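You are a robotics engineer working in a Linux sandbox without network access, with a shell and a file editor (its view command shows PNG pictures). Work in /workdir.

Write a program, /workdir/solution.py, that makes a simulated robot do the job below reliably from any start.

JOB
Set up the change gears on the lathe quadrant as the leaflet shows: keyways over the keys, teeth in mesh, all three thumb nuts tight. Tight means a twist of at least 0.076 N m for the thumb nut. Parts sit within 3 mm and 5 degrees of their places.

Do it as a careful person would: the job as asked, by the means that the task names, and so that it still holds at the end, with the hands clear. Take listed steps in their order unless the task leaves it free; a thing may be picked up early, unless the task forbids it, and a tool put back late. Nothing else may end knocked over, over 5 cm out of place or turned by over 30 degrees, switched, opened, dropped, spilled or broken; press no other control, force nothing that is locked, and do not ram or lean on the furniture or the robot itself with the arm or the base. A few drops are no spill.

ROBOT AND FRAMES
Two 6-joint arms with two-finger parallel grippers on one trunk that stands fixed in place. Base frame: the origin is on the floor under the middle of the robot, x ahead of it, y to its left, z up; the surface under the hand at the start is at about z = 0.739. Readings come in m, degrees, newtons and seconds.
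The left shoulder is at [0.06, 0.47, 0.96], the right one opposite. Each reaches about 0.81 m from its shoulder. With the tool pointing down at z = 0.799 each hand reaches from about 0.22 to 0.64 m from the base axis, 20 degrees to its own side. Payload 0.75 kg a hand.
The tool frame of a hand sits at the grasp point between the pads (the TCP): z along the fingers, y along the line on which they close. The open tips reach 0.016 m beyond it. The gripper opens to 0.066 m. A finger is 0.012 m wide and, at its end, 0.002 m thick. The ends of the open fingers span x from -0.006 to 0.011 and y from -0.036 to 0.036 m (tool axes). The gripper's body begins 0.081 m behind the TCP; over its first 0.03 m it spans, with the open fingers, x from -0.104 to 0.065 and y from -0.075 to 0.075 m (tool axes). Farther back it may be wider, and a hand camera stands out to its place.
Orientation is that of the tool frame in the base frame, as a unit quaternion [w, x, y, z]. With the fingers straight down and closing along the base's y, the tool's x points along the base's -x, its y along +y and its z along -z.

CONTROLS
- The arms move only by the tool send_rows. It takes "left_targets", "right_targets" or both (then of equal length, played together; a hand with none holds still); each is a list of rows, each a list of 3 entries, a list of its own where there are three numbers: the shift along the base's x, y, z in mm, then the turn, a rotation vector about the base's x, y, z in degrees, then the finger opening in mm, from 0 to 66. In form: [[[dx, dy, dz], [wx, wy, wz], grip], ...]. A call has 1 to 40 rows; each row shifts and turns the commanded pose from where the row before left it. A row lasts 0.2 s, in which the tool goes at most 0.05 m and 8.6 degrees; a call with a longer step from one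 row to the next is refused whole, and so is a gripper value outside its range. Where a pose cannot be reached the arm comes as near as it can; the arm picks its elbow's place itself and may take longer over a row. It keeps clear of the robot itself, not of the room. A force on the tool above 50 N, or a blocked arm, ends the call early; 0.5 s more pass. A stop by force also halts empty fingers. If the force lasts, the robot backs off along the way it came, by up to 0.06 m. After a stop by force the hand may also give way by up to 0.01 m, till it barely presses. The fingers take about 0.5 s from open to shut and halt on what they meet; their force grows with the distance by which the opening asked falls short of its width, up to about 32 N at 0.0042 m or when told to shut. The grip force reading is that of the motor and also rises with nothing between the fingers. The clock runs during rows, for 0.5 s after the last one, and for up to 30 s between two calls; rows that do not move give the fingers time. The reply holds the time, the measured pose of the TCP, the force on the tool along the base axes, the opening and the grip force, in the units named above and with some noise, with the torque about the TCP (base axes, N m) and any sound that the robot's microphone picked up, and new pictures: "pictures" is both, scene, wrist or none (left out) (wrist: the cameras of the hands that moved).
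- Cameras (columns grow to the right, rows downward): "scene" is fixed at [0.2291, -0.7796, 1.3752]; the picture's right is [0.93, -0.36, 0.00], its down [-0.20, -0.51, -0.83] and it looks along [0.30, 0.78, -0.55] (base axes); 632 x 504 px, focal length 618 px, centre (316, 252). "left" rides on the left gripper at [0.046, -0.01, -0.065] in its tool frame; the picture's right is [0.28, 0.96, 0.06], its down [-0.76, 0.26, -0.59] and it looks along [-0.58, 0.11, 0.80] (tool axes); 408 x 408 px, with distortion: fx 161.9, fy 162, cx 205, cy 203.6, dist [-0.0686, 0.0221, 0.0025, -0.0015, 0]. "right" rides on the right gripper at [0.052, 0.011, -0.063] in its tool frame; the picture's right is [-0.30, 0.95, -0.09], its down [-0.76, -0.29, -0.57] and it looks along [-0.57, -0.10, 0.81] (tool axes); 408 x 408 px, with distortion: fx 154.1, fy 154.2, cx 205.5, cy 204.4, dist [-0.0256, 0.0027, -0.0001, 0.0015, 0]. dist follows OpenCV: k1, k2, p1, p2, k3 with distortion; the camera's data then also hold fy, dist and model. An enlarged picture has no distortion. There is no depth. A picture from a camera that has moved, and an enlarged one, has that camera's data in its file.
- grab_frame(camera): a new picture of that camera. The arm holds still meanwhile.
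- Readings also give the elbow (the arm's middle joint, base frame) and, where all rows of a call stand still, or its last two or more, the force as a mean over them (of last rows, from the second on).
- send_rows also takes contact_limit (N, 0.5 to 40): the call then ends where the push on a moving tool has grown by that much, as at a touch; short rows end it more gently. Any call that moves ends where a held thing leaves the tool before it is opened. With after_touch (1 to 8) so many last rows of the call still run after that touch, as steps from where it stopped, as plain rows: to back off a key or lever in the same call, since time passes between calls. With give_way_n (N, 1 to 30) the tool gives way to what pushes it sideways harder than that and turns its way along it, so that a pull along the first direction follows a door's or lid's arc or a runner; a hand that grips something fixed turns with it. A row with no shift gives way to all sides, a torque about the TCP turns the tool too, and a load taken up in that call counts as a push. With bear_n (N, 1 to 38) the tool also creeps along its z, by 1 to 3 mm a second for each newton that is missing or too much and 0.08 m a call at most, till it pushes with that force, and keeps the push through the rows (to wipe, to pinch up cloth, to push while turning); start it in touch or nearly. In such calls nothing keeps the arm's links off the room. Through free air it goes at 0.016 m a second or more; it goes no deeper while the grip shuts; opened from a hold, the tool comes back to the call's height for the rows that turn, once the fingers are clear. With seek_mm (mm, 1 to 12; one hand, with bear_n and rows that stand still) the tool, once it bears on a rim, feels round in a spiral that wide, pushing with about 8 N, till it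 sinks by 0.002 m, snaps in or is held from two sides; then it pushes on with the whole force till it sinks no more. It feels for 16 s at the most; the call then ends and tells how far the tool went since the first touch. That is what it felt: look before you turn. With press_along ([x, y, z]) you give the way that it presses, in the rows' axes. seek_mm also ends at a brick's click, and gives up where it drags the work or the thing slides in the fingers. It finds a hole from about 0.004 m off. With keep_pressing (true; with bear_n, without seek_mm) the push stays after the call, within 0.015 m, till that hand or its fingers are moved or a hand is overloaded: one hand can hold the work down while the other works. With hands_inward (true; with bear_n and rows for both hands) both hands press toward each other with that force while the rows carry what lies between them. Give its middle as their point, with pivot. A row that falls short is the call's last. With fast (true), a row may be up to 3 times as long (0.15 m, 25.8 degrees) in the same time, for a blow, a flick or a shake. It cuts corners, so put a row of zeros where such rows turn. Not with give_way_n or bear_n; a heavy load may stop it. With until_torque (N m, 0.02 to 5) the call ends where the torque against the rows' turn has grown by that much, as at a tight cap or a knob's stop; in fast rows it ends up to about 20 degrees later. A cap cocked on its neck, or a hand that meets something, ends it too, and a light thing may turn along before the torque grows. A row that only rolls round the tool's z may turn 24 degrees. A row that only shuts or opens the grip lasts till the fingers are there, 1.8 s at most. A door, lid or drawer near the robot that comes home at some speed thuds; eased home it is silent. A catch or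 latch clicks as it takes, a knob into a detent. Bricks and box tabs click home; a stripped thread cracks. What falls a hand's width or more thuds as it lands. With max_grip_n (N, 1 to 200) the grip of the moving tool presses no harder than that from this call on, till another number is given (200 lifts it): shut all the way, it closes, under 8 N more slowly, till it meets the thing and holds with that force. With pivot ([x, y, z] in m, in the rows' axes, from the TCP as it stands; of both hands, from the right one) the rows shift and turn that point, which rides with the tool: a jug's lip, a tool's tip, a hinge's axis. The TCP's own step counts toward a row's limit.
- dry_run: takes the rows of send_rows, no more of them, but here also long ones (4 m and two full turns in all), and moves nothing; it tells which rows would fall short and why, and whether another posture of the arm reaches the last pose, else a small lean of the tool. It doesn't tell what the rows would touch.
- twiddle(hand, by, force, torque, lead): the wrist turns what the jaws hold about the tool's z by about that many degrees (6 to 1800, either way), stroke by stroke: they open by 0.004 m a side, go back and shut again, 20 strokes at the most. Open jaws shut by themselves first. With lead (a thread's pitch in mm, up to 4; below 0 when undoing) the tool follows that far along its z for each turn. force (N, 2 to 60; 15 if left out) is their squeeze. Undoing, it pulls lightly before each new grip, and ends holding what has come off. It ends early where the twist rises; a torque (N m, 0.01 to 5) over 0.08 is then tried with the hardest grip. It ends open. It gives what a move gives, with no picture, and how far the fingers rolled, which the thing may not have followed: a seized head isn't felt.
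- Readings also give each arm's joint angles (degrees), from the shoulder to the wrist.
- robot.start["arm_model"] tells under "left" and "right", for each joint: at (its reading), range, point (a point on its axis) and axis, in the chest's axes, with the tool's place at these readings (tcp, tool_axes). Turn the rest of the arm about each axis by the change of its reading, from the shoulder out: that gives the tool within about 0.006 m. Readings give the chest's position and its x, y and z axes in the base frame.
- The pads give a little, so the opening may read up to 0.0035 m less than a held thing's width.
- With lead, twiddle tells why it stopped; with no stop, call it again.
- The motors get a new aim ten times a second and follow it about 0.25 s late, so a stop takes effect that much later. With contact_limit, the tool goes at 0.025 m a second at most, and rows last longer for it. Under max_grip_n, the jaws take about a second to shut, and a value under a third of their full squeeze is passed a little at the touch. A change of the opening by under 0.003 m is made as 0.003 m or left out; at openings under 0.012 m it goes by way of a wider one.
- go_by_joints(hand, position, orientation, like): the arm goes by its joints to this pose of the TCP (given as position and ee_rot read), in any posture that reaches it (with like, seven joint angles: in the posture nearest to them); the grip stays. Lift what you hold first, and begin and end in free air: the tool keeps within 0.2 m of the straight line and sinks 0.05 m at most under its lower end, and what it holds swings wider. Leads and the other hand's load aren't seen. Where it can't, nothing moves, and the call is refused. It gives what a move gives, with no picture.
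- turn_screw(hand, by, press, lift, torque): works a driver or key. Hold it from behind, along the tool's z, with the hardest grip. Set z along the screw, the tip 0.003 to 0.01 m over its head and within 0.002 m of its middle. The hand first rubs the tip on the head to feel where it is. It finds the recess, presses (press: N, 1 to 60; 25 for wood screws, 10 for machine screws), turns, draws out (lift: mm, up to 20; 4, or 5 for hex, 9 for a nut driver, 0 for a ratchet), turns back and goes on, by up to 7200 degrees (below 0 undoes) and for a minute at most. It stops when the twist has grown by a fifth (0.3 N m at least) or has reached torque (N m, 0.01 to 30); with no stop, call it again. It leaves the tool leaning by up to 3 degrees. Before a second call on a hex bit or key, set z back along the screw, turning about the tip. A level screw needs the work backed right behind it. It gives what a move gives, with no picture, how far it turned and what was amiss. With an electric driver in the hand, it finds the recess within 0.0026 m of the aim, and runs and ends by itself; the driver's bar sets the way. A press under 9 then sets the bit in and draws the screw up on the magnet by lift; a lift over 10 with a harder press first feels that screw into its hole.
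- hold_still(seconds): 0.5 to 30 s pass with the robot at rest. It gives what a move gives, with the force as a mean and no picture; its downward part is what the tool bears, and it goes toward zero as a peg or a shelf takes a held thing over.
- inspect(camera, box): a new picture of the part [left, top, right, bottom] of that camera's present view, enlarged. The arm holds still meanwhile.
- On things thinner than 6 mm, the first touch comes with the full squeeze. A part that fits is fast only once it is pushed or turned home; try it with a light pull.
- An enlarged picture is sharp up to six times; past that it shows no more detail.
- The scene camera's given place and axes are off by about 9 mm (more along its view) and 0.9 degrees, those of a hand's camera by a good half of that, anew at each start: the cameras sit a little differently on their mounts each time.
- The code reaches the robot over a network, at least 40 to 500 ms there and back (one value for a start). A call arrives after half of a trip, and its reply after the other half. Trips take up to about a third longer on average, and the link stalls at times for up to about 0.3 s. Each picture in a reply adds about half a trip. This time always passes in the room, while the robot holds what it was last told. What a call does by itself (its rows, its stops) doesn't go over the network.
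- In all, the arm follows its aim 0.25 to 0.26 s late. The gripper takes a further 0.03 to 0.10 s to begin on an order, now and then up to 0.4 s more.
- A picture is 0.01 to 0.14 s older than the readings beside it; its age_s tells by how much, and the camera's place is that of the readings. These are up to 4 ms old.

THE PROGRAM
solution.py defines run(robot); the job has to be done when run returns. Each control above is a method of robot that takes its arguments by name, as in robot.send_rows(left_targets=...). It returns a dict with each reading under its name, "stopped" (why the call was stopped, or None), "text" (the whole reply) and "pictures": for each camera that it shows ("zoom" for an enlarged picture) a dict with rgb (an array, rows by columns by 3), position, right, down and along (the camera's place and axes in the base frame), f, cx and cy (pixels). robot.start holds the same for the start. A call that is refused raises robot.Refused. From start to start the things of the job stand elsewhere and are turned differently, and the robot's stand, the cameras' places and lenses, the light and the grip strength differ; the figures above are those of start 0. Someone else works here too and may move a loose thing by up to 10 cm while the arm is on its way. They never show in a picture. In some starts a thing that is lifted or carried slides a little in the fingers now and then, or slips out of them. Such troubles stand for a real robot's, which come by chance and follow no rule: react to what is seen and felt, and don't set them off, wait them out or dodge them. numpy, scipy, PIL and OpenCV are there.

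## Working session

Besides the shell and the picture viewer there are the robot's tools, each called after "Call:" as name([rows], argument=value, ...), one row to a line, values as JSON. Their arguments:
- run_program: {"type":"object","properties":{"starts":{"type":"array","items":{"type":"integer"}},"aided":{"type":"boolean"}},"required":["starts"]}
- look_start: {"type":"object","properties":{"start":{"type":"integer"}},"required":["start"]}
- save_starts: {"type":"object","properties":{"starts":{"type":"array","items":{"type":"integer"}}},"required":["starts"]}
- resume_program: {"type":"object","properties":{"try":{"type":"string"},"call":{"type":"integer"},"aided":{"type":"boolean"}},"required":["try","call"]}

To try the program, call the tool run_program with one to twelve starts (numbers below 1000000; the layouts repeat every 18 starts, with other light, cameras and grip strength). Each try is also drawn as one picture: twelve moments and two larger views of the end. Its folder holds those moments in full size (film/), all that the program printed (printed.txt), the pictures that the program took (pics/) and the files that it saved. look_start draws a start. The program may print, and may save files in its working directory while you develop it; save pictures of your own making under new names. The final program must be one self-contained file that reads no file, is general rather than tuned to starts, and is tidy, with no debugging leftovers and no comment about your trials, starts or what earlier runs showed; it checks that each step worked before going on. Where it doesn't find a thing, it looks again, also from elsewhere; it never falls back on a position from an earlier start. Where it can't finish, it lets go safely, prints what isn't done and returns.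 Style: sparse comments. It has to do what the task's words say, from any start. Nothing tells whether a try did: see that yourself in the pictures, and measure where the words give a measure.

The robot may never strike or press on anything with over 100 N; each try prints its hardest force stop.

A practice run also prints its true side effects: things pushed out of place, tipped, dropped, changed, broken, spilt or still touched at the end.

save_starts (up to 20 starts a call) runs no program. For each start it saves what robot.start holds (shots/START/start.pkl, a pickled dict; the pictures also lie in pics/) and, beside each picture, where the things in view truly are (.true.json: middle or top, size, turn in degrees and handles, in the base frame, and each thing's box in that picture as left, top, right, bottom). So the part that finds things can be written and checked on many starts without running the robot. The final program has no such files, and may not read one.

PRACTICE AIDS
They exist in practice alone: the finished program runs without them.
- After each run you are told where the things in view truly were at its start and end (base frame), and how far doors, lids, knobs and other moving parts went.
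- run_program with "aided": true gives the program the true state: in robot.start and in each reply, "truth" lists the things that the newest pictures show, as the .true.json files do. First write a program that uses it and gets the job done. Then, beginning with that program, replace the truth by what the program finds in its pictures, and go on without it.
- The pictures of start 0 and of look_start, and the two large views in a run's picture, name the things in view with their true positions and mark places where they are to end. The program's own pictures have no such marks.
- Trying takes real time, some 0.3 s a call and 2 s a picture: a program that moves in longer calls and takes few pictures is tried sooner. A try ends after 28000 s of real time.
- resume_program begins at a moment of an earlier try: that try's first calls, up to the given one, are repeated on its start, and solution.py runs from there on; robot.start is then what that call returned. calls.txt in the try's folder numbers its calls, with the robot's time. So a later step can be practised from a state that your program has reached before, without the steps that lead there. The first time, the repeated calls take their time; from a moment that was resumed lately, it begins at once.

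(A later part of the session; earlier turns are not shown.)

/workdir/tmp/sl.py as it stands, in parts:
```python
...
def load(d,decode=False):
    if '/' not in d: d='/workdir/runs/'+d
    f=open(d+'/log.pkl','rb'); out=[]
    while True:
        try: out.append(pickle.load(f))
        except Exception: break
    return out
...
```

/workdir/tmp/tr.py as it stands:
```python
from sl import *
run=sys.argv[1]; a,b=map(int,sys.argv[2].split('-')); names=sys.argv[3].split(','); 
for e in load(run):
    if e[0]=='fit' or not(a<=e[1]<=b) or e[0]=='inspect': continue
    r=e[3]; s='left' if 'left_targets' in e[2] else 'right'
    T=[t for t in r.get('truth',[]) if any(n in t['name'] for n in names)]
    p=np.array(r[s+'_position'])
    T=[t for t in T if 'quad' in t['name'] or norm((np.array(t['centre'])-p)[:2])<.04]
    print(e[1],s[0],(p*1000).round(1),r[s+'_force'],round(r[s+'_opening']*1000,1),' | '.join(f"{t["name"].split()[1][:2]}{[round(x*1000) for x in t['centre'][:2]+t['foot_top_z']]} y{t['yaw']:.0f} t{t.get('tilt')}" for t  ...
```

```bash
cd /workdir && cat src/g_hands.py
```

```text
from f_bench import *
#---


# ---------------------------------------------------------------- taking and moving things

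CRUISE = 105  # height of the tool over the table on its way
LEANS = range(-35, 46, 5)


def grasp(kind, T, scale, turn, lean):
    """The tool's pose for taking the part at `T`, with the fingers leaning toward the heading `turn`."""
    if angle(T[:3, 2], Z) < 12:
        z, depth = kind.grip_z * scale + 4.5 * abs(np.sin(np.radians(lean))), 0
    else:
        z, depth = kind.height / 2 * scale + 1.3, 4 * norm(T[:2, 2])
    pad = np.array([0 if kind is NUT and not depth and not lean else 2.5, 0, 16.2 - depth])
    return pose(apply(T, z * Z), rot(turn * Z) @ rot(-lean * Y) @ DOWN) @ pose(-pad)


def putting(arm, kind, seat, hold):
    """The tool's pose that has the held part on the seat. A nut may face any way."""
    T = seat @ inv(hold)
    turn = heading(seat[:3, 3] - arm.chain.shoulder) + 120 - heading(T[:3, 1])
    return seat @ spin(turn) @ inv(hold) if kind is NUT else T


def setting(hold):
    """How awkward it is to set down a part that is held like this, and the tool's lean for it."""
    upright = heading(-hold[[2, 0], 2])
    leans = wrap(upright + np.array([0, 90, -90]))
    return min(zip(abs(leans - leans.clip(-35, 40)) + [0, 28, 28], leans.clip(-35, 40)))


class Hands(Bench):
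    """One arm works at a time while the other stands by."""

    def __init__(self, robot):
        super().__init__(robot)
        self.resting = set()

    def nearest_arm(self, p):
        return min(self.arms, key=lambda arm: norm(p[:2] - arm.chain.shoulder[:2]))

    def rise(self, arm):
        lack = self.table + CRUISE - arm.pose[2, 3]
        if lack > 6:
            arm.line(raised(arm.pose, lack))

    def rest(self, arm):
        if arm not in self.resting:
            self.rise(arm)
            arm.swing(arm.aim(np.array([260, 420 * arm.sign, 960])))
            self.resting.add(arm)

    def travel(self, arm, T):
        self.rest(self.arms[arm is self.arms[0]])
        self.resting.discard(arm)
        self.rise(arm)
        lack = self.table + CRUISE - T[2, 3]
        arm.swing(raised(T, max(lack, 0)))
        if lack > 3:
            arm.line(T)

    def clear_view(self):
        for arm in self.arms:
            self.rise(arm)
            arm.line(raised(arm.pose, max(990 - arm.pose[2, 3], 0)), 20)
            arm.swing(arm.aim(np.array([110, 190 * arm.sign, 1000])))
        self.resting.clear()

    def peer(self, p, distance, *posture):
        arm = self.nearest_arm(p)
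        self.travel(arm, arm.facing(p, distance, *posture))
        if arm.gap < 66:
            arm.grip(66)
        return arm.camera

    def locate_quadrant(self):
        self.clear_view()
        if not any(self.find_quadrant(self.scene, (x, 0), 230) for x in (500, 330)) and not any(
                self.find_quadrant(self.peer(np.r_[p, TABLE], 260), p, 130)
                for p in itertools.product((520, 330), (-90, 90))):
            raise Failure("the quadrant cannot be found")

    def watch_quadrant(self, arm, shift=1.0, turn=0.7):
        self.quadrant.loosen(shift, 0.1, turn)
        if not self.look(arm.camera, self.quadrant, int(10 + 8 * turn)):
            self.quadrant.loosen(20, 0.1, 10)
            if not self.look(arm.camera, self.quadrant, 150):
                self.quadrant.found = False
                raise Setback("the quadrant is not where it was")

    def calibrate(self, arm, postures):
        """Looks at the quadrant in several postures, which tells where the hand truly is."""
        seen = 0
        for posture in postures:
            self.travel(arm, arm.facing(self.quadrant.seat("B", PLATE)[:3, 3], *posture))
            seen += bool(self.look(arm.camera, self.quadrant, 80))
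        if seen <= len(postures) / 2:
            self.quadrant.found = False
            raise Setback(f"the {arm.side} camera does not show the quadrant")

    def locate_parts(self):
        """Looks for each lost part round where it was, then over the whole table from two sides."""
        for part in self.missing:
            if not part.place and part.middle[2] > TABLE / 2:
                p = np.r_[part.middle[:2], self.table]
                self.search(self.peer(p, 190), around(p, 62)[::2, :2], 62)
        if self.missing:
            self.clear_view()
            self.search(self.scene, PATCHES)
        for p in sorted(PATCHES, key=lambda p: min(
                (norm(part.middle[:2] - p) for part in self.parts
                 if part.place == "table" and part.kind in [lost.kind for lost in self.missing]), default=0)):
            if self.missing:
                p = np.r_[p, self.table]
                self.search(self.peer(p, 190), around(p, 56)[::2, :2], 56)

    def strain(self, arm, T, opening, obstacles):
        """How ill a pose of the tool suits the arm and the room there is."""
        stretch = arm.chain.stretch(T)
        if stretch > 0.98:
            return np.inf
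        roll = wrap(heading(T[:3, 1]) - 90 - heading(T[:3, 3] - arm.chain.shoulder))
        tight = max(5.5 - self.clearance(apply(T, hand_points(opening)), obstacles), 0)
        return (roll / 75) ** 2 + 300 * max(stretch - 0.92, 0) + 2 * tight ** 2

    def opening_for(self, kind):
        return min(kind.width * self.belief.scale + 10, 66)

    def suits(self, arm, kind, T, obstacles):
        """How ill the tool's pose suits putting a part on its stud."""
        lean = angle(T[:3, 2], -Z)
        return np.inf if lean > 8 else lean + self.strain(arm, T, kind.width * self.belief.scale + 6, obstacles)

    def plan_grasp(self, arm, part, seat=None):
        """The best grasp, as the tool's pose in the part's frame; if it can be, one that also suits the seat."""
        T, options, here = part.pose, [], self.obstacles(part.middle)
        there = None if seat is None else self.obstacles(seat[:3, 3])
        tipped = 12 <= angle(T[:3, 2], Z) <= 168
        for turn in heading(T[:3, 2]) + np.array([0, 180]) if tipped else range(0, 360, 10):
            if part.kind is BUSH and not tipped and abs(wrap(turn - heading(T[:3, 0]), 180)) > 35:
                continue
            for lean in LEANS:
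                G = grasp(part.kind, T, self.belief.scale, turn, lean)
                cost = 0.3 * abs(lean) + self.strain(arm, G, self.opening_for(part.kind), here)
                options.append((cost + 30 + setting(inv(G) @ T)[0], [G]))
                if seat is not None and cost < np.inf and not tipped:
                    end = putting(arm, part.kind, seat, inv(G) @ T)
                    options.append((cost + self.suits(arm, part.kind, end, there), [G, end]))
        for cost, poses in sorted(options, key=lambda o: o[0]):
            if cost < 400 and all(map(arm.reaches, poses)):
                trace("plan", part.kind.name, arm.side, cost, [(round(angle(G[:3, 2], -Z)), round(arm.chain.stretch(G), 2), round(arm.joints_for(G)[5])) for G in poses])
                return inv(T) @ poses[0]
        raise Setback(f"a {part.kind.name} is out of reach")

    def lower(self, arm, at, z, end):
        """Lowers the tool through the poses `at(z)`, and gives the height that it got to."""
        while True:
            z = max(z - 3.5, end)
            arm.line(at(z), learn=0)
            lag = arm.pose[2, 3] - at(z)[2, 3]
            trace("lower", z, offset(arm.pose, at(z)).round(1))
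            if lag > 3.2 or z == end:
                return z + lag

    def close_in(self, arm, where, depth, look):
        """Brings the open fingers down round a thing, `depth` below its top."""
        look()
        arm.settle(raised(where(), depth + 4), 0.8)
        look()
        T = where()
        arm.line(raised(T, 1), 3, learn=0)
        if arm.pose[2, 3] > T[2, 3] + 4.5:
            raise Setback("the fingers met something")
        arm.settle(T, 0.6, 4)
        trace("close_in", offset(arm.pose, T).round(1))

    def pick(self, part, seat=None):
        arm, kind, scale = self.nearest_arm(part.middle), part.kind, self.belief.scale
        self.study(self.peer(part.middle, 85), part)
        grip, depth = self.plan_grasp(arm, part, seat), kind.height - kind.grip_z
        if angle(part.pose[:3, 2], Z) >= 12:
            depth = kind.radius + 8
        self.travel(arm, raised(part.pose @ grip, depth + 25))
        arm.grip(self.opening_for(kind))

        def look():
            part.loosen(0.7, 0.2, 0.5)
            if not self.look(arm.camera, part):
                raise Setback(f"a {kind.name} has moved")

        self.close_in(arm, lambda: part.pose @ grip, depth, look)
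        if not arm.clasp(kind.width * scale):
            raise Setback(f"the fingers missed a {kind.name}")
        arm.part, arm.hold, part.place = part, inv(arm.pose) @ part.pose, "hand"
        trace("clasp", arm.opening, kind.width * scale)
        arm.line(raised(arm.pose, 15), 2.5, learn=0)
        self.rise(arm)
        self.watch_hold(arm)
        return arm

    def watch_hold(self, arm):
        """Measures the held part, which may have slid or swung between the fingertips."""
        tips = pose(FINGER_TIP.mean(0) * [1, 0, 0.8])
        for swing, *doubt in [(0, 1.5, 2, 3)] + [(a, 3, 7, 8) for a in (0, 20, -20, 40, -40)]:
            guess = arm.pose @ tips @ pose(R=rot(swing * Y)) @ inv(tips) @ arm.hold
            T = self.measure(arm.camera, arm.part.kind, guess, *doubt) if arm.opening > 6 else None
            if T is not None:
                trace("hold", offset(inv(arm.pose) @ T, arm.hold).round(1))
                arm.hold = inv(arm.pose) @ T
                return
        raise Setback(f"the {arm.part.kind.name} is not seen between the fingers")

    def free_spot(self, arm, kind, way):
        cells = CELLS[::3, ::3].reshape(-1, 2)
        things = np.vstack([self.obstacles(np.zeros(2))[:, :3]] + [apply(T, FOOTPRINT) * [1, 1, 0] for T in way])
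        room = np.minimum((norm(cells[:, None] - things[:, :2], axis=2) - things[:, 2]).min(1), self.board_gap(cells))
        lack = np.maximum(kind.radius + 55 - room, 0) + np.maximum(240 - cells[:, 0], 0)
        return cells[(10 * lack + norm(cells - [290, 270 * arm.sign], axis=1)).argmin()]

    def set_aside(self, arm, way=()):
        """Sets the held part down on the table, upright if the grip allows."""
        part, scale, options = arm.part, self.belief.scale, []
        spot, obstacles = self.free_spot(arm, part.kind, way), self.obstacles(np.zeros(2))
        for turn in range(0, 360, 20):
            T = spin(turn) @ pose(R=rot(-setting(arm.hold)[1] * Y) @ DOWN)
            P = apply(T @ arm.hold, part.kind.points * scale)
            lowest = min(P[:, 2].min(), apply(T, hand_points(arm.opening))[:, 2].min() - 1.5)
            T[:3, 3] = np.r_[spot - P[:, :2].mean(0), self.table - lowest]
            options.append((not arm.reaches(T), self.strain(arm, T, arm.opening + 6, obstacles), T))
        T = min(options, key=lambda o: o[:2])[2]
        self.travel(arm, raised(T, 12))
        arm.settle(raised(T, 6), 1.5, 3)
        self.lower(arm, lambda z: raised(T, z), 6, -2)
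        self.let_go(arm, "table")
        self.rise(arm)

    def let_go(self, arm, place):
        part, T = arm.part, arm.pose @ arm.hold
        arm.release(arm.opening + 1)
        if angle(T[:3, 2], Z) < 40:
            part.put(level(T), 3, 2, 5)
        else:
            part.put(T, 3, 2, 5, 10)
        arm.part, part.place = None, place

    def way_to(self, goals):
        """Poses of the quadrant up to one of the goals, as clear of the boards as can be."""
        start, options = self.quadrant.pose, []
        for (i, goal), bulge in itertools.product(enumerate(goals), range(-45, 46, 15)):
            d = offset(goal, start)
            way = [nudge(start, d * k + np.r_[bulge * np.sin(np.pi * k) * Y, 0, 0, 0])
                   for k in np.linspace(0, 1, int(norm(d[:3]) / 35) + 2)[1:]]
            gaps = np.array([self.board_gap(apply(T, FOOTPRINT * self.belief.scale)).min() for T in way])
            options.append((np.sum(np.maximum(25 - gaps, 0) ** 2) + 2 * abs(bulge) + 100 * i, way))
        return min(options, key=lambda o: o[0])[1]

    def clear_way(self, way):
        hulls = [ConvexHull(apply(T, FOOTPRINT * self.belief.scale)[:, :2]).equations for T in way]
        for part in self.parts:
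            if part.place == "table" and min((hull @ np.r_[part.middle[:2], 1]).max() for hull in hulls) < (
                    part.kind.radius + 25) and self.board_gap(part.middle) > -part.kind.radius:
                self.set_aside(self.pick(part), way)

    def slide_quadrant(self, way, handle, z):
        """Slides the quadrant along the way by stud C or what is on it. Gives the arm, still holding on."""
        scale, start, options = self.belief.scale, self.quadrant.pose, []
        seat = self.quadrant.seat("C", z)
        obstacles = self.obstacles(seat[:3, 3])
        for arm, turn, lean in itertools.product(self.arms, range(-90, 91, 10), range(0, 46, 5)):
            G = grasp(handle, seat, scale, turn, lean)
            end = way[-1] @ inv(start) @ G
            cost = self.strain(arm, G, self.opening_for(handle), obstacles)
            options.append((cost + 0.3 * lean + 300 * max(arm.chain.stretch(end) - 0.9, 0), arm, G, end))
        for cost, arm, G, end in sorted(options, key=lambda o: o[0]):
            if cost < 400 and arm.reaches(G) and arm.reaches(end):
                break
        else:
            raise Failure("the quadrant is out of reach")
        trace("slide", arm.side, cost, angle(G[:3, 2], -Z), heading(G[:3, 2]), arm.chain.stretch(G), arm.chain.stretch(end))
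        grip = inv(start) @ G
        self.travel(arm, raised(G, 50))
        arm.grip(self.opening_for(handle))
        self.close_in(arm, lambda: self.quadrant.pose @ grip, 22, lambda: self.watch_quadrant(arm))
        if not arm.clasp(handle.width * scale):
            raise Setback("the fingers missed the quadrant")
        grip, lead = inv(self.quadrant.pose) @ arm.pose, np.zeros(6)
        for goal in way + way[-1:]:
            arm.line(nudge(goal @ grip, lead), learn=0)
            T = level(arm.pose @ inv(grip))
            self.quadrant.loosen(0, 0, 0, raised(T, self.quadrant.pose[2, 3] - T[2, 3]))
            self.watch_quadrant(arm, 4, 4)
            lead[:2] = np.clip(lead + 0.6 * offset(goal @ grip, arm.pose), -25, 25)[:2]
            trace("sliding", offset(self.quadrant.pose, goal).round(1), offset(arm.pose, goal @ grip).round(1), arm.opening, tshow(arm))
        return arm
```

```bash
cd /workdir && cat src/h_job.py dev/rec.py
```

```text
from g_hands import *
#---


# ---------------------------------------------------------------- the job

LEAFLET = [(BUSH, "A", PLATE), (BUSH, "B", PLATE), (BUSH, "C", PLATE),
           (IRON, "B", LOWER), (STEEL, "A", LOWER), (SPACER, "C", LOWER),
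           (BRASS, "B", UPPER), (FIBRE, "C", UPPER), (SPACER, "A", UPPER),
           (NUT, "A", TIP), (NUT, "B", TIP), (NUT, "C", TIP)]
KEY_TURNS = {"A": -0.8, "B": 0.0, "C": -3.0}
TIGHT_FITS = GEARS + [SPACER]
MATES = {STEEL: IRON, FIBRE: BRASS}
PITCH, STROKE = 1.25, 290


class Job(Hands):

    def __init__(self, robot):
        super().__init__(robot)
        self.refused, self.keys, self.home = robot.Refused, dict(KEY_TURNS), None

    def persist(self, step, *args, tries=8):
        """Repeats a step until it works, putting things in order after each setback."""
        trouble = None
        for _ in range(tries):
            try:
                if trouble:
                    self.recover()
                return step(*args)
            except (Setback, self.refused) as setback:
                trouble = setback
                trace("SETBACK", setback)
        raise Failure(trouble)

    def recover(self):
        for arm in self.arms:
            if arm.part and arm.opening < 6:
                self.let_go(arm, None)
            elif arm.part:
                self.set_aside(arm)
            elif arm.gap < arm.opening:
                arm.release(arm.opening + 1)
        if not self.quadrant.found:
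            self.locate_quadrant()

    def survey(self):
        self.locate_quadrant()
        for arm in self.arms:
            self.travel(arm, arm.facing(self.quadrant.pose[:3, 3], 170, 20))
            self.see_fingers(arm)
            self.persist(self.calibrate, arm, [(170, 20, 0, 0), (120, 10, 45, 0), (150, 35, -45, 15),
                                               (110, 10, 0, -15), (200, 10, -20, 0)], tries=3)
        self.clear_view()
        self.map_boards(self.scene.snap(around([450, 0, TABLE], [300, 640, 0])))
        self.search(self.scene, PATCHES)

    def draw_near(self):
        """Brings the quadrant to where both hands can work on it from straight above."""
        self.locate_parts()
        Q, scale = self.quadrant.pose, self.belief.scale
        middle = np.mean([self.quadrant.seat(stud, 0)[:3, 3] for stud in "AC"], axis=0)
        dx = max(285 - middle[0], STAND[0] + 35 - apply(Q, FOOTPRINT * scale)[:, 0].min())
        way = self.way_to([pose([dx, y - middle[1], 0]) @ Q for y in (0, 15, -15)])
        self.clear_way(way)
        if self.home is None:
            self.home = Q
        arm = self.slide_quadrant(way, STUD, PLATE)
        arm.release(STUD.width + 4)
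        self.rise(arm)
        self.watch_quadrant(arm, 3, 2)
        miss = offset(self.quadrant.pose, way[-1])
        if norm(miss[:2]) > 12 or abs(miss[5]) > 15:
            raise Setback("the quadrant did not come along")

    def get_bearings(self):
        for arm in self.arms[::-1]:
            self.rise(arm)
            arm.grip(66)
            self.calibrate(arm, [(90, 0, roll, 0) for roll in (-140, -70, 0, 70, 140)])

    def meshing(self, kind, stud, near):
        """The turn of the gear, next to `near`, at which its teeth fall between those of its mate."""
        if kind not in MATES:
            return near
        line = heading(np.subtract(STUDS[stud], STUDS["B"]))
        turn = line + 180 + (MATES[kind].teeth * (line - self.keys["B"]) - 180) / kind.teeth
        return near + wrap(turn - near, 360 / kind.teeth)

    def coax(self, arm, T, twist):
        """Stirs a part that has caught at `T`. Gives how far that let it sink."""
        lead = np.zeros(6)
        for stir in (0.7, 1.0, 1.3):
            arm.bear(nudge(T, lead), 4, stir, twist)
            error = offset(arm.pose, T)
            trace("coax", stir, error.round(1))
            if error[2] < -1.2:
                return -error[2]
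            lead[:2] -= 0.6 * error[:2]
        return 0

    def press(self, arm, at, z, bottom, most):
        """Pushes down through the poses `at(z)`, no harder than it takes. Gives the height that it got to."""
        force, lead = 5, np.zeros(6)
        for _ in range(30):
            arm.bear(nudge(at(z - 1), lead), force)
            error = offset(arm.pose, at(z))
            if arm.stopped:
                return z
            z += error[2] / self.belief.scale
            trace("press", force, z, error.round(1), tshow(arm))
            if z < bottom - 2.5 or (force == most and error[2] > -0.5):
                break
            force = min(force + 5 * (error[2] > -3), most)
            lead[:2] = np.clip(lead - 0.4 * error, -3, 3)[:2]
        arm.bear(at(z), 2)
        return z

    def thread(self, arm, stud, bottom):
        """Lowers the held part over its stud. Where it stays caught, lifts it, looks and aims anew."""
        kind = arm.part.kind
        turn = self.meshing(kind, stud, self.keys[stud]) if bottom == UPPER else self.keys[stud]

        def at(z):
            return putting(arm, kind, self.quadrant.seat(stud, z, turn), arm.hold)

        z = TIP + 12
        self.travel(arm, at(z))
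        for attempt in range(8):
            self.watch_hold(arm)
            self.watch_quadrant(arm)
            z = min(z, (SHOULDER if kind in TIGHT_FITS else TIP) + 3)
            if angle(at(z)[:3, 2], -Z) > 10:
                raise Setback(f"the {kind.name} has swung between the fingers")
            arm.settle(at(z), 0.6, 5)
            sunk = True
            while sunk:
                z = self.lower(arm, at, z, bottom - 3)
                trace("thread", kind.name, stud, attempt, z, bottom, tshow(arm))
                if z < bottom + 1.3:
                    return
                sunk = self.coax(arm, at(z), min(attempt, 4))
                z -= sunk
                if kind in TIGHT_FITS and z < SHOULDER + 1:
                    z, sunk = self.press(arm, at, z, bottom, 12), False
                    if z < SHOULDER - 2:
                        turn = self.meshing(kind, stud, KEY_TURNS[stud]) if bottom == LOWER else turn
                        return arm.bear(at(z), 2)
            z += 4
            arm.line(at(z), learn=0)
        raise Setback(f"the {kind.name} does not go over stud {stud}")

    def examine(self, arm, kind, stud, T):
        """Draws back and measures the part that is about at `T`. Gives its pose seen from the stud's foot."""
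        arm.line(raised(arm.pose, self.quadrant.seat(stud, TIP + 40)[2, 3] - arm.pose[2, 3]), 4)
        arm.grip(66)
        T = inv(self.quadrant.pose) @ T
        self.watch_quadrant(arm, 1.5, 1.5)
        for doubt in ((1.5, 2, 2), (4, 5, 4)):
            guess = self.quadrant.seat(stud, T[2, 3] / self.belief.scale, heading(T[:3, 0]))
            seen = self.measure(arm.camera, kind, guess, *doubt)
            if seen is not None and norm(offset(seen, guess)[:2]) < 1.8:
                trace("EXAMINE", kind.name, stud, offset(inv(self.quadrant.seat(stud, 0)) @ seen, np.eye(4)) / [1, 1, self.belief.scale, 1, 1, 1], tshow(arm))
                return inv(self.quadrant.seat(stud, 0)) @ seen
        raise Setback(f"the {kind.name} is not seen on stud {stud}")

    def install(self, kind, stud, bottom):
        for _ in range(4):
            self.locate_parts()
            loose = [part for part in self.parts if part.kind is kind and part.place == "table"]
            if not loose:
                raise Failure(f"no {kind.name} can be found")
            seat = self.quadrant.seat(stud, bottom, self.keys[stud])
            part = min(loose, key=lambda part: norm(part.middle - seat[:3, 3]))
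            arm = self.pick(part, seat)
            T = putting(arm, kind, seat, arm.hold)
            if self.suits(arm, kind, T, self.obstacles(seat[:3, 3])) < 60 and arm.reaches(T, 0.4):
                break
            self.set_aside(arm)
        else:
            raise Setback(f"no grip on the {kind.name} suits stud {stud}")
        self.thread(arm, stud, bottom)
        if kind is NUT:
            arm.roll(120, PITCH)
            trace("started", tshow(arm))
        self.let_go(arm, "table")
        T = self.examine(arm, kind, stud, part.pose)
        z = T[2, 3] / self.belief.scale
        if z > (SHOULDER if kind in TIGHT_FITS else bottom + 1.8):
            raise Setback(f"the {kind.name} does not sit on stud {stud}")
        part.place = "stud"
        self.quadrant.fitted.append((kind, np.r_[STUDS[stud], bottom if kind is BUSH else z]))
        if kind is not NUT:
            self.keys[stud] = heading(T[:3, 0])

    def push_home(self, stud, bottom):
        """Presses a tight part down its bush with the fingertips until it lies flat on its seat."""
        (kind, place), scale = self.quadrant.fitted[-1], self.belief.scale
        arm, aside = next(arm for arm in self.arms if arm not in self.resting), 0

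        def at(z):
            seat = self.quadrant.seat(stud, z + kind.height, self.keys[stud]) @ pose(aside * X)
            inward = seat[:3, 0] @ (seat[:3, 3] - arm.chain.shoulder) < 0
            return seat @ spin(180 * inward) @ pose(R=DOWN) @ pose(-FINGER_TIP.mean(0) * [1, 0, 1])

        for attempt in range(5):
            self.travel(arm, at(TIP + 15))
            self.watch_quadrant(arm)
            arm.grip(*[(20.2 if kind is SPACER else 22) * scale] * 3)
            arm.settle(at(max(place[2], UPPER) + 4), 0.6, 5)
            z = self.lower(arm, at, max(place[2], UPPER) + 4, bottom - 3)
            z = self.press(arm, at, z, bottom, 41 + attempt)
            place[2] = max(z, bottom)
            T = self.examine(arm, kind, stud, self.quadrant.seat(stud, place[2], self.keys[stud]))
            self.keys[stud] = heading(T[:3, 0])
            if T[2, 3] / scale < bottom + 2 and angle(T[:3, 2], Z) < 1 + 0.4 * attempt:
                place[2] = bottom
                return
            aside = np.clip(np.degrees(T[2, 0]) * 3, -4, 4)
        raise Setback(f"the {kind.name} does not go home on stud {stud}")

    def tighten(self, stud):
        """Runs the nut down stroke by stroke, then pulls it tight."""
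        scale, place = self.belief.scale, self.quadrant.fitted[-1][1]
        arm = self.nearest_arm(self.quadrant.seat(stud, 0)[:3, 3])

        def where():
            seat = self.quadrant.seat(stud, place[2])
            return grasp(NUT, seat, scale, heading(seat[:3, 3] - arm.chain.shoulder) + STROKE / 2, 0)

        def look():
            self.watch_quadrant(arm, 1.5, 2)
            T = self.measure(arm.camera, NUT, self.quadrant.seat(stud, place[2]), 1, 0.5, 1)
            if T is None:
                raise Setback(f"the nut is not seen on stud {stud}")
            place[2] = (T[2, 3] - self.quadrant.pose[2, 3]) / scale

        self.travel(arm, raised(where(), 30))
        arm.grip(self.opening_for(NUT))
        self.close_in(arm, where, 9, look)
        for _ in range(14):
            arm.settle(where(), 0.45)
            trace("stroke", stud, place[2], offset(arm.pose, where()).round(1))
            if not arm.clasp(NUT.width * scale):
                raise Setback(f"the fingers missed the nut on stud {stud}")
            arm.roll(STROKE, PITCH, until_torque=0.06)
            trace("rolled", arm.q[5], arm.moment[2], arm.opening, bool(arm.stopped), tshow(arm))
            tight = bool(arm.stopped) and place[2] < SHOULDER + 2.5 and self.pull_tight(arm)
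            arm.grip(self.opening_for(NUT))
            if tight:
                self.rise(arm)
                look()
                trace("TIGHT", stud, place[2], tshow(arm))
                return
            arm.roll(wrap(heading(arm.pose[:3, 1]) - heading(where()[:3, 1]) + 160) - 160, step=22)
            look()
        raise Setback(f"the nut on stud {stud} does not get tight")

    def pull_tight(self, arm):
        for _ in range(12):
            if abs(arm.q[5]) > 168:
                break
            arm.roll(4)
            trace("pull", arm.q[5], arm.moment[2], arm.opening, tshow(arm))
            if abs(arm.moment[2]) > 0.33:
                return True
        return False

    def put_back(self):
        way = self.way_to([self.home])
        arm = self.slide_quadrant(way, NUT, SHOULDER)
        nut, T = self.quadrant.seat("C", SHOULDER), arm.pose
        for turn in range(3, 31, 3):
            arm.bear(nut @ spin(-turn) @ inv(nut) @ T, 6)
            trace("pull", turn, arm.moment, arm.opening, tshow(arm))
        arm.release(NUT.width + 4)
        self.rise(arm)

    def steps(self):
        steps = [(self.survey,), (self.draw_near,), (self.get_bearings,)]
        for kind, stud, bottom in LEAFLET:
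            steps.append((self.install, kind, stud, bottom))
            if kind is not BUSH:
                steps.append((self.tighten, stud) if kind is NUT else (self.push_home, stud, bottom))
        return steps + [(self.put_back,)]
#---


import pickle,time,os,traceback
cv2.setNumThreads(1)
np.set_printoptions(precision=2,suppress=True,linewidth=220,legacy='1.25')
_f=open('out.txt','w'); _log=open('log.pkl','wb'); RB=None
def say(*a): print(RB.n if RB else 0,*[f'{x:.2f}' if isinstance(x,(float,np.floating)) else x for x in a],file=_f,flush=True)
def _slim(r):
    r=dict(r); r.pop('text',None)
    if r.get('pictures'): r['pictures']={k:{**p,'rgb':cv2.imencode('.jpg',p['rgb'],[1,96,cv2.IMWRITE_JPEG_SAMPLING_FACTOR,cv2.IMWRITE_JPEG_SAMPLING_FACTOR_444])[1]} for k,p in r['pictures'].items()}
    return r
def keep(*a): pickle.dump(a,_log); _log.flush()
class Rec:
    def __init__(s,robot):
        global RB; RB=s; s.r=robot; s.start=robot.start; s.Refused=robot.Refused; s.n=0; s.truth=robot.start.get('truth',[]); s.last=robot.start; keep('start',0,{},_slim(robot.start))
    def __getattr__(s,n):
        def f(**k):
            r=getattr(s.r,n)(**k); s.n+=1; keep(n,s.n,k,_slim(r)); s.last=r
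            if r.get('pictures') and 'truth' in r: s.truth=r['truth']
            for p in (r.get('pictures') or {}).values(): p['n']=s.n
            odd=[l for l in r['text'].split('\n') if not l.startswith(('left','right','chest','clock','stops so far'))]
            if odd and n=='send_rows': say('TEXT',odd)
            return r
        return f
_vi=View.__init__
def _vinit(s,p): _vi(s,p); s.n=p.get('n',0)
View.__init__=_vinit
_fi=Fit.__init__
def _finit(s,views,edges,T,info): _fi(s,views,edges,T,info); s.edges=edges
Fit.__init__=_finit
def tpose(t): return pose([t['centre'][0]*1000,t['centre'][1]*1000,t['foot_top_z'][0]*1000],rot(t['yaw']*Z))
def nameof(t): return getattr(getattr(t,'kind',None),'name',None) or getattr(t,'name',None) or getattr(t,'side','quadrant')
def terr(name,T):
    c=[t for t in RB.truth if name in t['name'] and 'foot_top_z' in t and name not in('left','right')]
    if not c: return ''
    t=min(c,key=lambda t:norm((tpose(t)-T)[:3,3])); return np.r_[(T-tpose(t))[:3,3],wrap(heading(T[:3,0])-t['yaw'])].round(1)
def tshow(arm):
    r=RB.last; s=arm.side; p=apply(arm.pose,16*Z)/1000
    T=[t for t in r.get('truth',[]) if 'foot_top_z' in t and 'quad' not in t['name'] and 'board' not in t['name'] and norm((np.array(t['centre'])-p)[:2])<.02]
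    T=sorted(T,key=lambda t:t['foot_top_z'][0]); Q=[t for t in r.get('truth',[]) if 'quad' in t['name']]; q=Q[0]['yaw'] if Q else 0
    return f"F{r.get(s+'_force',[0,0,0])[2]:.0f} q{q:.0f} "+'|'.join(f"{t['name'].split()[1][:3]} {round(t['centre'][0]*1000)},{round(t['centre'][1]*1000)} {round(t['foot_top_z'][0]*1000)} y{wrap(t['yaw']-q):.0f} t{t.get('tilt')}" for t in (T[:1] if len(T)>1 and 'nut' not in T[-1]['name'] else [])+T[-1:])
def keepfit(name,fit,score): keep('fit',fit.views[0].n,{},dict(name=name,T=fit.T,edges=np.float32(fit.edges),score=score,info=fit.info,hidden=cv2.imencode('.png',fit.views[0].hidden)[1]))
def trace(what,*a):
    if what in('look','measure'):
        cam,thing,fit,score,guess=a; keepfit(nameof(thing),fit,score)
        say(what,cam.name,nameof(thing),score,'seen',fit.seen,'inn',(both(cam.pose)@offset(fit.T,guess)).round(1),'err',terr(nameof(thing),cam.to_base(fit.T)))
    elif what=='identify':
        if len(a)>3:
            cam,spot,score,kind,tilt,fit=a; keepfit('id '+kind.name,fit,score); say('id',cam.name,spot.round(),score,kind.name,tilt,terr(kind.name,cam.to_base(fit.T)))
    else: say(what,*a)
    if what=='SETBACK':
        global NSET; NSET+=1
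        if NSET>=MAXSET: raise Abort()
class _P(pickle.Pickler):
    def persistent_id(s,o):
        if isinstance(o,Rec): return 'RB'
        if o is RB.Refused: return 'RB.Refused'
        if isinstance(o,Kind) or (isinstance(o,type) and globals().get(o.__name__) is o): return next(k for k,v in globals().items() if v is o)
class _U(pickle.Unpickler):
    def persistent_load(s,k): return eval(k)
View.__getstate__=lambda s:{k:v for k,v in s.__dict__.items() if k in('q','T','f','c','size','n')}
class Abort(BaseException): pass
JOB=None; STEP=0; RESUME=None; MAXSET=5; NSET=0; LAST=99; SCRIPT=None
def checkpoint(tag):
    with open(f'ck{RB.n}.pkl','wb') as f: _P(f).dump((JOB,STEP))
    say('CK',tag)
_thread=Job.thread
def _th(s,*a): checkpoint('thread'); return _thread(s,*a)
Job.thread=_th
def run(robot):
    global JOB,STEP
    t0=time.time(); Rec(robot); first=0
    if RESUME: JOB,first=_U(open('/workdir/runs/%s/ck%d.pkl'%RESUME,'rb')).load(); RB.n=RESUME[1]
    else: JOB=Job(RB)
    try:
        if SCRIPT: STEP=first; SCRIPT(JOB)
        else:
            for STEP,step in list(enumerate(JOB.steps()))[first:LAST+1]:
                checkpoint(f'{STEP} '+' '.join(getattr(x,'__name__',None) or getattr(x,'name',None) or str(x) for x in step)); JOB.persist(*step)
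            for arm in JOB.arms: JOB.rest(arm)
        say('DONE')
    except (Exception,Abort): say('CRASH',traceback.format_exc()[-900:])
    say('time',time.time()-t0)
```

```bash
cd /workdir && cat tmp/ed.py tmp/s tmp/o tmp/sl.py tmp/sf.py tmp/t9.py; ls runs | tail -8; ls dev tmp | tr '\n' ' '; df -h . | tail -1
```

```text
import glob
def path(f): return glob.glob(f'/workdir/src/{f}_*.py')[0] if len(f)==1 else '/workdir/'+f
def sub(f,a,b):
    f=path(f); s=open(f).read(); assert s.count(a)==1,(f,a,s.count(a)); open(f,'w').write(s.replace(a,b))
def between(f,a,z,b):
    f=path(f); s=open(f).read(); assert s.count(a)==1,(f,a,s.count(a)); i=s.index(a); j=s.index(z,i+1) if z else len(s); open(f,'w').write(s[:i]+b+s[j:])
#!/bin/bash
# s RUN : setbacks and end of each start
for d in /workdir/runs/$1_*; do echo "== $(basename $d)"; awk '/ CK [0-9]/{s=$3" "$4" "$5" "$6" "$7} / SETBACK /&&!/trace/{print $1" ["s"]",substr($0,index($0,"SETBACK")+8,80)} /DONE| time |Error|Failure/{print substr($0,1,120)}' $d/out.txt; done
#!/bin/bash
# o run [grep -E pattern] [tail n]
grep -E "${2:-.}" /workdir/runs/$1/out.txt | sed 's/  */ /g; s/\[ /[/g' | tail -${3:-1000}
import pickle,cv2,sys,glob,numpy as np
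sys.path[:0]=['/workdir/src','/workdir/tmp']
np.set_printoptions(precision=2,suppress=True,linewidth=220)
def load(d,decode=False):
    if '/' not in d: d='/workdir/runs/'+d
    f=open(d+'/log.pkl','rb'); out=[]
    while True:
        try: out.append(pickle.load(f))
        except Exception: break
    return out
def pic(r,k=None):
    p=r['pictures']; p=p[k] if k else list(p.values())[0]
    return {**p,'rgb':cv2.imdecode(p['rgb'],1)}
def full(r):
    return {**r,'pictures':{k:pic(r,k) for k in r['pictures']}}
def save(n,rgb): cv2.imwrite(n,rgb[...,::-1])
from c_shapes import *
KINDS={'keyed bush':BUSH,'small steel gear':STEEL,'large iron gear':IRON,'small brass gear':BRASS,'large fibre gear':FIBRE,'gear spacer':SPACER,'thumb nut':NUT}
def tpose(t): return pose([t['centre'][0]*1000,t['centre'][1]*1000,t['foot_top_z'][0]*1000],rot(t['yaw']*Z))
def drawfit(view,T,edges,crop=None,size=300,txt='',col=None):
    im=view.rgb[...,::-1].copy(); h,sh=view.support(T,edges); uv=view.uv(apply(T,edges[:,:3]))
    im[view.hidden>0]=(im[view.hidden>0]*0.6+np.array([60,0,0])).astype(np.uint8)
    if crop:
        c=(uv.min(0)+uv.max(0))/2; r=np.ptp(uv,axis=0).max()*0.5*crop
    else: c=view.size/2; r=view.size.max()/2
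    k=size/(2*r); M=np.float32([[k,0,size/2-k*c[0]],[0,k,size/2-k*c[1]]]); im=cv2.warpAffine(im,M,(size,size),flags=cv2.INTER_CUBIC)
    im=cv2.convertScaleAbs((im/255.)**0.7*255)
    for p,w,s in zip((uv-c)*k+size/2,h,sh):
        if abs(p).max()<5000: cv2.circle(im,tuple(np.int32(p*8)),7,col or ((255,0,0) if not s else (0,255,0) if w>.4 else (0,0,255)),-1,cv2.LINE_AA,3)
    cv2.putText(im,txt,(3,14),0,0.45,(0,255,255),1)
    return im
from sl import *; from mont import mont
def show(run,ns,size=400,cols=4,crop=1.5,out='/workdir/tmp/a.png'):
    P={};ims=[];F={}
    for e in load(run):
        if e[0]=='fit': F.setdefault(e[1],[]).append(e[3])
        elif isinstance(e[3],dict) and e[3].get('pictures') and e[1] in ns: P[e[1]]=e[3]
    for n in ns:
        if n not in P: continue
        v=View(pic(P[n]))
        if n not in F: im=cv2.resize(v.rgb[...,::-1],None,fx=size/v.size.max(),fy=size/v.size.max()); cv2.putText(im,str(n),(3,14),0,0.45,(0,255,255),1); ims.append(im)
        for f in F.get(n,[]):
            v.hidden=cv2.imdecode(f['hidden'],0); uv=v.uv(apply(f['T'],f['edges'][:,:3]))
            ims.append(drawfit(v,f['T'],f['edges'].astype(float),crop if crop and np.ptp(uv,axis=0).max()*crop<v.size.max() else None,size,f"{n} {f['name']} {f['score']:.2f}"))
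    if out: mont(ims,min(cols,len(ims)),out)
    return ims
if __name__=='__main__':
    a=sys.argv[1:]; o={}; ims=[]; runs=[]
    for x in a:
        if '=' in x: k,v=x.split('='); o[k]=eval(v)
        elif 'start' in x: runs.append((x,[]))
        elif '-' in x: p,q=x.split('-'); runs[-1][1].extend(range(int(p),int(q)+1))
        else: runs[-1][1].append(int(x))
    for r,ns in runs: ims+=show(r,ns,out=None,**o)
    mont(ims,min(o.get('cols',4),len(ims)),'/workdir/tmp/a.png')
from sl import *
from f_bench import *
import time
L=load('036_start6'); P={e[1]:e[3] for e in L if e[0]=='inspect'}; F={e[1]:e[3] for e in L if e[0]=='fit'}
for a,b,k in [(291,296,IRON),(366,369,STEEL),(435,438,SPACER),(546,549,BRASS),(598,601,BRASS)]:
    A,B=F[a]['T'],F[b]['T']; v=View(pic(P[b])); t=time.time()
    f=locate([v],k.outline,A,spread(A,1.5,2,3,2.5),50); g=locate([v],k.outline,f.T,spread(f.T,.3,1,1,2),30)
    print(b,'%.3f %.3f'%(f.merit,g.merit),offset(f.T,A),offset(g.T,A),time.time()-t)
035_start6
036_start6
037_start6
038_start0
038_start1
038_start12
038_start3
038_start7
dev: an1.py an2.py an3.py base0.py c_arm_old.py fit0.py fit1.py fitf.py fitp.py fitq.py kin.py mk.py p0.py p1.py rec.py s1.py s2.py x1.py x2.py x3.py x4.py x5.py x6.py x7.py x_base.py y1.py y2.py  tmp: a.png b.png d007.pkl ed.py fing.pkl j24.pkl ld.py leaf.png leaf.py mont.py o plot.py ps.txt qposes.pkl s s1.py sf.py sl.py stats.py stats2.py t1.py t2.py t3.py t4.py t5.py t6.py t7.py t8.py t9.py tr.py /dev/vda        252G  3.1G   79G   4% /
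```

```bash
cd /workdir && grep -n -B9 "met something" runs/038_start12/out.txt | cut -c1-170 | head -50
```

```text
226-461 measure right iron gear 0.70 seen 0.94 inn [ 0.1  0.1  0.3  0.1 -0.1  0.1] err [ 5.5 -2.6  1.1  0.1]
227-461 hold [-0.1 -0.1 -0.  -0.  -0.2 -0.1]
228-465 lower 2.50 [ 0.2 -0.1  0.6 -0.1 -0.1 -0.1]
229-466 lower -1.00 [ 0.  -0.7  1.5 -0.2  0.1 -0.1]
230-467 lower -2 [ 0.1 -0.6  2.4 -0.1  0.  -0.1]
231-473 look right iron gear 0.80 seen 1.00 inn [ 0.2 -0.7  0.8  0.  -0.  -0.3] err [ 5.3 -2.4  0.7 -0.5]
232-473 plan iron gear right 24.78 [(0, 0.36, 124), (0, 0.87, 41)]
233-478 look right iron gear 0.71 seen 1.00 inn [ 0.1  0.4 -0.3  0.1 -0.1  0. ] err [ 5.5 -1.9  0.2 -0.5]
234-483 look right iron gear 0.71 seen 1.00 inn [-0.1  0.1 -0.7  0.1  0.   0. ] err [ 5.4 -1.9 -0.5 -0.5]
235:484 SETBACK the fingers met something
236-488 look right iron gear 0.83 seen 1.00 inn [-0.2 -0.6  0.7  0.  -0.  -0. ] err [ 5.2 -2.5  0.6 -0.5]
237-488 plan iron gear right 25.32 [(0, 0.36, 124), (0, 0.87, 41)]
238-493 look right iron gear 0.76 seen 1.00 inn [ 0.2  0.5  0.3  0.  -0.   0. ] err [ 5.6 -1.9  0.3 -0.4]
239-502 look right iron gear 0.80 seen 1.00 inn [-0.1  0.1  0.8  0.  -0.  -0. ] err [ 5.4 -2.   0.8 -0.5]
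240:503 SETBACK the fingers met something
241-506 look right iron gear 0.82 seen 1.00 inn [-0.9 -1.   1.8  0.  -0.  -0. ] err [ 4.5 -3.1  2.  -0.5]
242-506 plan iron gear right 26.87 [(0, 0.36, 123), (0, 0.87, 41)]
243-510 look right iron gear 0.86 seen 1.00 inn [ 0.   0.9  1.  -0.   0.   0.1] err [ 5.1 -2.1  1.2 -0.4]
244-519 look right iron gear 0.85 seen 1.00 inn [-0.  -0.   0.7  0.1 -0.  -0. ] err [ 5.2 -2.3  1.  -0.5]
245:521 SETBACK the fingers met something
246-521 CRASH .close_in(arm, lambda: part.pose @ grip, depth, look)
247-    ~~~~~~~~~~~~~^^^^^^^^^^^^^^^^^^^^^^^^^^^^^^^^^^^^^^^^^^^^
248-  File "solution.py", line 1189, in close_in
249:    raise Setback("the fingers met something")
250:<run_path>.Setback: the fingers met something
```

```bash
cd /workdir && tmp/o 038_start12 'clasp|close_in|plan iron' 8; cd tmp && python3 sf.py 038_start12 483 502 519 size=420 cols=3 crop=None; python3 tr.py 038_start12 482-485 iron 2>&1 | cut -c1-220
```

```text
445 plan iron gear right 31.68 [(5, 0.39, 26)]
457 close_in [0.4 -0.4 0.3 0. -0.2 -0.2]
458 clasp 59.90 60.18
473 plan iron gear right 24.78 [(0, 0.36, 124), (0, 0.87, 41)]
488 plan iron gear right 25.32 [(0, 0.36, 124), (0, 0.87, 41)]
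506 plan iron gear right 26.87 [(0, 0.36, 123), (0, 0.87, 41)]
521 CRASH .close_in(arm, lambda: part.pose @ grip, depth, look)
 File "solution.py", line 1189, in close_in
482 r [ 239.7 -358.5  762.8] [-4.0, -1.1, -1.1] 66.0 ir[239, -351, 731, 742] y112 t0
484 r [ 240.5 -357.9  762.4] [-1.2, 0.4, 4.1] 66.0 ir[239, -351, 731, 742] y112 t0
485 r [ 239.8 -349.9  845.3] [0.6, -1.0, -4.4] 66.0 ir[239, -351, 731, 742] y112 t0
```

View /workdir/tmp/a.png

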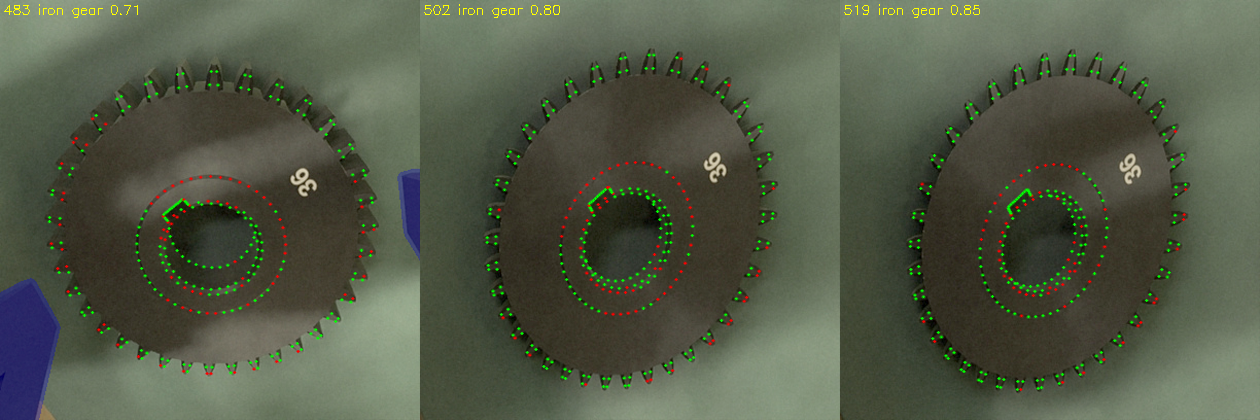

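```bash
cd /workdir && grep TEXT runs/038_start*/out.txt | cut -c1-260 | head; cd tmp; cat > t.py <<'E'
from sl import *
L=load('038_start12')
print(L[0][3]['arm_model']['right']['range'])
for e in L:
    if e[0]=='send_rows' and 474<=e[1]<=485 or e[0]=='send_rows' and 494<=e[1]<=503:
        r=e[3]; rows=e[2]['right_targets']
        print(e[1],len(rows),np.sum([x[0] for x in rows],0),np.array(r['right_position'])*1000,r['right_joint angles'],r['right_force'],r['stopped'])
E
python3 t.py
```

```text
runs/038_start0/out.txt:303 TEXT ['stopped in row 27 (right hand): the held thing left the tool; the commanded pose is now the measured one']
runs/038_start1/out.txt:97 TEXT ['stopped in row 7 (right hand): the held thing left the tool; the commanded pose is now the measured one']
runs/038_start1/out.txt:128 TEXT ['stopped in row 7 (right hand): the held thing left the tool; the commanded pose is now the measured one']
runs/038_start1/out.txt:148 TEXT ['stopped in row 8 (right hand): the held thing left the tool; the commanded pose is now the measured one']
runs/038_start12/out.txt:159 TEXT ['stopped in row 5 (right hand): the held thing left the tool; the commanded pose is now the measured one']
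runs/038_start3/out.txt:794 TEXT ['stopped in row 3 (left hand): the torque grew by the amount asked; the commanded pose is now the measured one']
[[-175.0, 175.0], [-104.0, 70.0], [0.0, 0.0], [2.0, 178.0], [-175.0, 175.0], [-105.0, 126.0], [-175.0, 175.0]]
474 4 [ 8.29  5.09 21.72] [ 237.4 -349.6  837.7] [30.8, -6.9, 0.0, 146.4, 5.4, 41.8, -0.4] [-0.1, 0.5, -5.2] None
475 21 [-5.18 -7.85 -4.89] [ 234.9 -357.6  836.2] [31.3, -6.6, 0.0, 146.4, 2.2, 43.1, 125.5] [-3.5, -2.6, 1.4] None
476 10 [ -2.06  -5.24 -54.2 ] [ 236.5 -358.8  784.7] [31.3, 5.2, 0.0, 148.6, 2.0, 29.1, 126.0] [0.4, 2.5, 3.7] None
477 1 [0. 0. 0.] [ 236.4 -358.8  784.5] [31.3, 5.2, 0.0, 148.6, 2.0, 29.1, 126.0] [0.8, 2.4, 3.2] None
479 5 [  0.13  -1.84 -20.71] [ 238.8 -358.7  763.4] [31.0, 10.3, 0.0, 149.5, 2.5, 21.8, 125.2] [0.6, 2.4, 3.5] None
480 1 [ 1.08  0.68 -0.05] [ 239.6 -358.7  763. ] [31.0, 10.3, 0.0, 149.6, 2.5, 21.2, 125.1] [0.0, 1.1, 2.9] None
481 1 [2.88 1.83 0.79] [ 239.3 -358.8  762.7] [31.0, 10.4, 0.0, 149.6, 2.6, 21.2, 125.1] [-3.4, -1.5, 3.1] None
482 1 [2.49 1.58 0.95] [ 239.7 -358.5  762.8] [31.0, 10.4, 0.0, 149.5, 2.6, 21.3, 125.1] [-4.0, -1.1, -1.1] None
484 5 [ -1.    -1.58 -12.28] [ 240.5 -357.9  762.4] [31.0, 10.6, 0.0, 149.5, 2.6, 20.9, 125.1] [-1.2, 0.4, 4.1] None
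485 14 [ 3.49 12.26 89.2 ] [ 239.8 -349.9  845.3] [31.3, -8.1, 0.0, 145.5, 3.9, 43.7, 124.1] [0.6, -1.0, -4.4] None
494 8 [  7.49   1.42 -20.05] [ 232.1 -357.2  806. ] [31.7, -1.0, 0.0, 149.4, 3.0, 33.3, 125.4] [2.0, 1.5, 2.8] None
495 9 [-0.63 -1.17 -1.42] [ 217.6 -361.1  830.6] [32.4, -7.6, 0.0, 149.3, 3.2, 42.3, 125.9] [-0.9, -1.0, 2.0] None
496 14 [-1.1  -1.94 -1.42] [ 212.1 -362.8  836.6] [32.4, -9.2, 0.0, 149.3, 3.6, 45.0, 125.7] [1.2, 0.6, -4.2] None
497 16 [-1.06 -2.01 -1.41] [ 209.8 -361.7  849.7] [32.7, -11.9, 0.0, 148.4, 3.8, 48.9, 125.5] [1.8, 2.2, 2.4] None
498 18 [-2.83 -2.96 -1.64] [ 207.2 -364.6  849.6] [32.1, -12.1, 0.0, 148.7, 4.2, 49.4, 125.0] [1.2, 2.1, 3.3] None
499 18 [-2.18 -2.87 -1.52] [ 203.7 -367.6  849.7] [32.2, -12.5, 0.0, 149.1, 3.8, 50.1, 124.6] [2.0, 1.4, 2.7] None
500 19 [-0.59 -1.39 -0.37] [ 203.  -368.8  849.6] [31.8, -12.8, 0.0, 149.3, 4.0, 50.1, 124.7] [-0.1, 1.3, 3.3] None
501 19 [-0.03 -1.12 -0.06] [ 203.3 -369.8  849.7] [31.4, -12.5, 0.0, 149.2, 4.1, 50.5, 124.6] [0.4, 2.4, 2.6] None
503 38 [ -1.11  -2.57 -10.44] [ 199.4 -373.9  848.9] [31.0, -13.1, 0.0, 150.0, 3.9, 50.7, 124.2] [1.9, -0.3, 3.4] None
```

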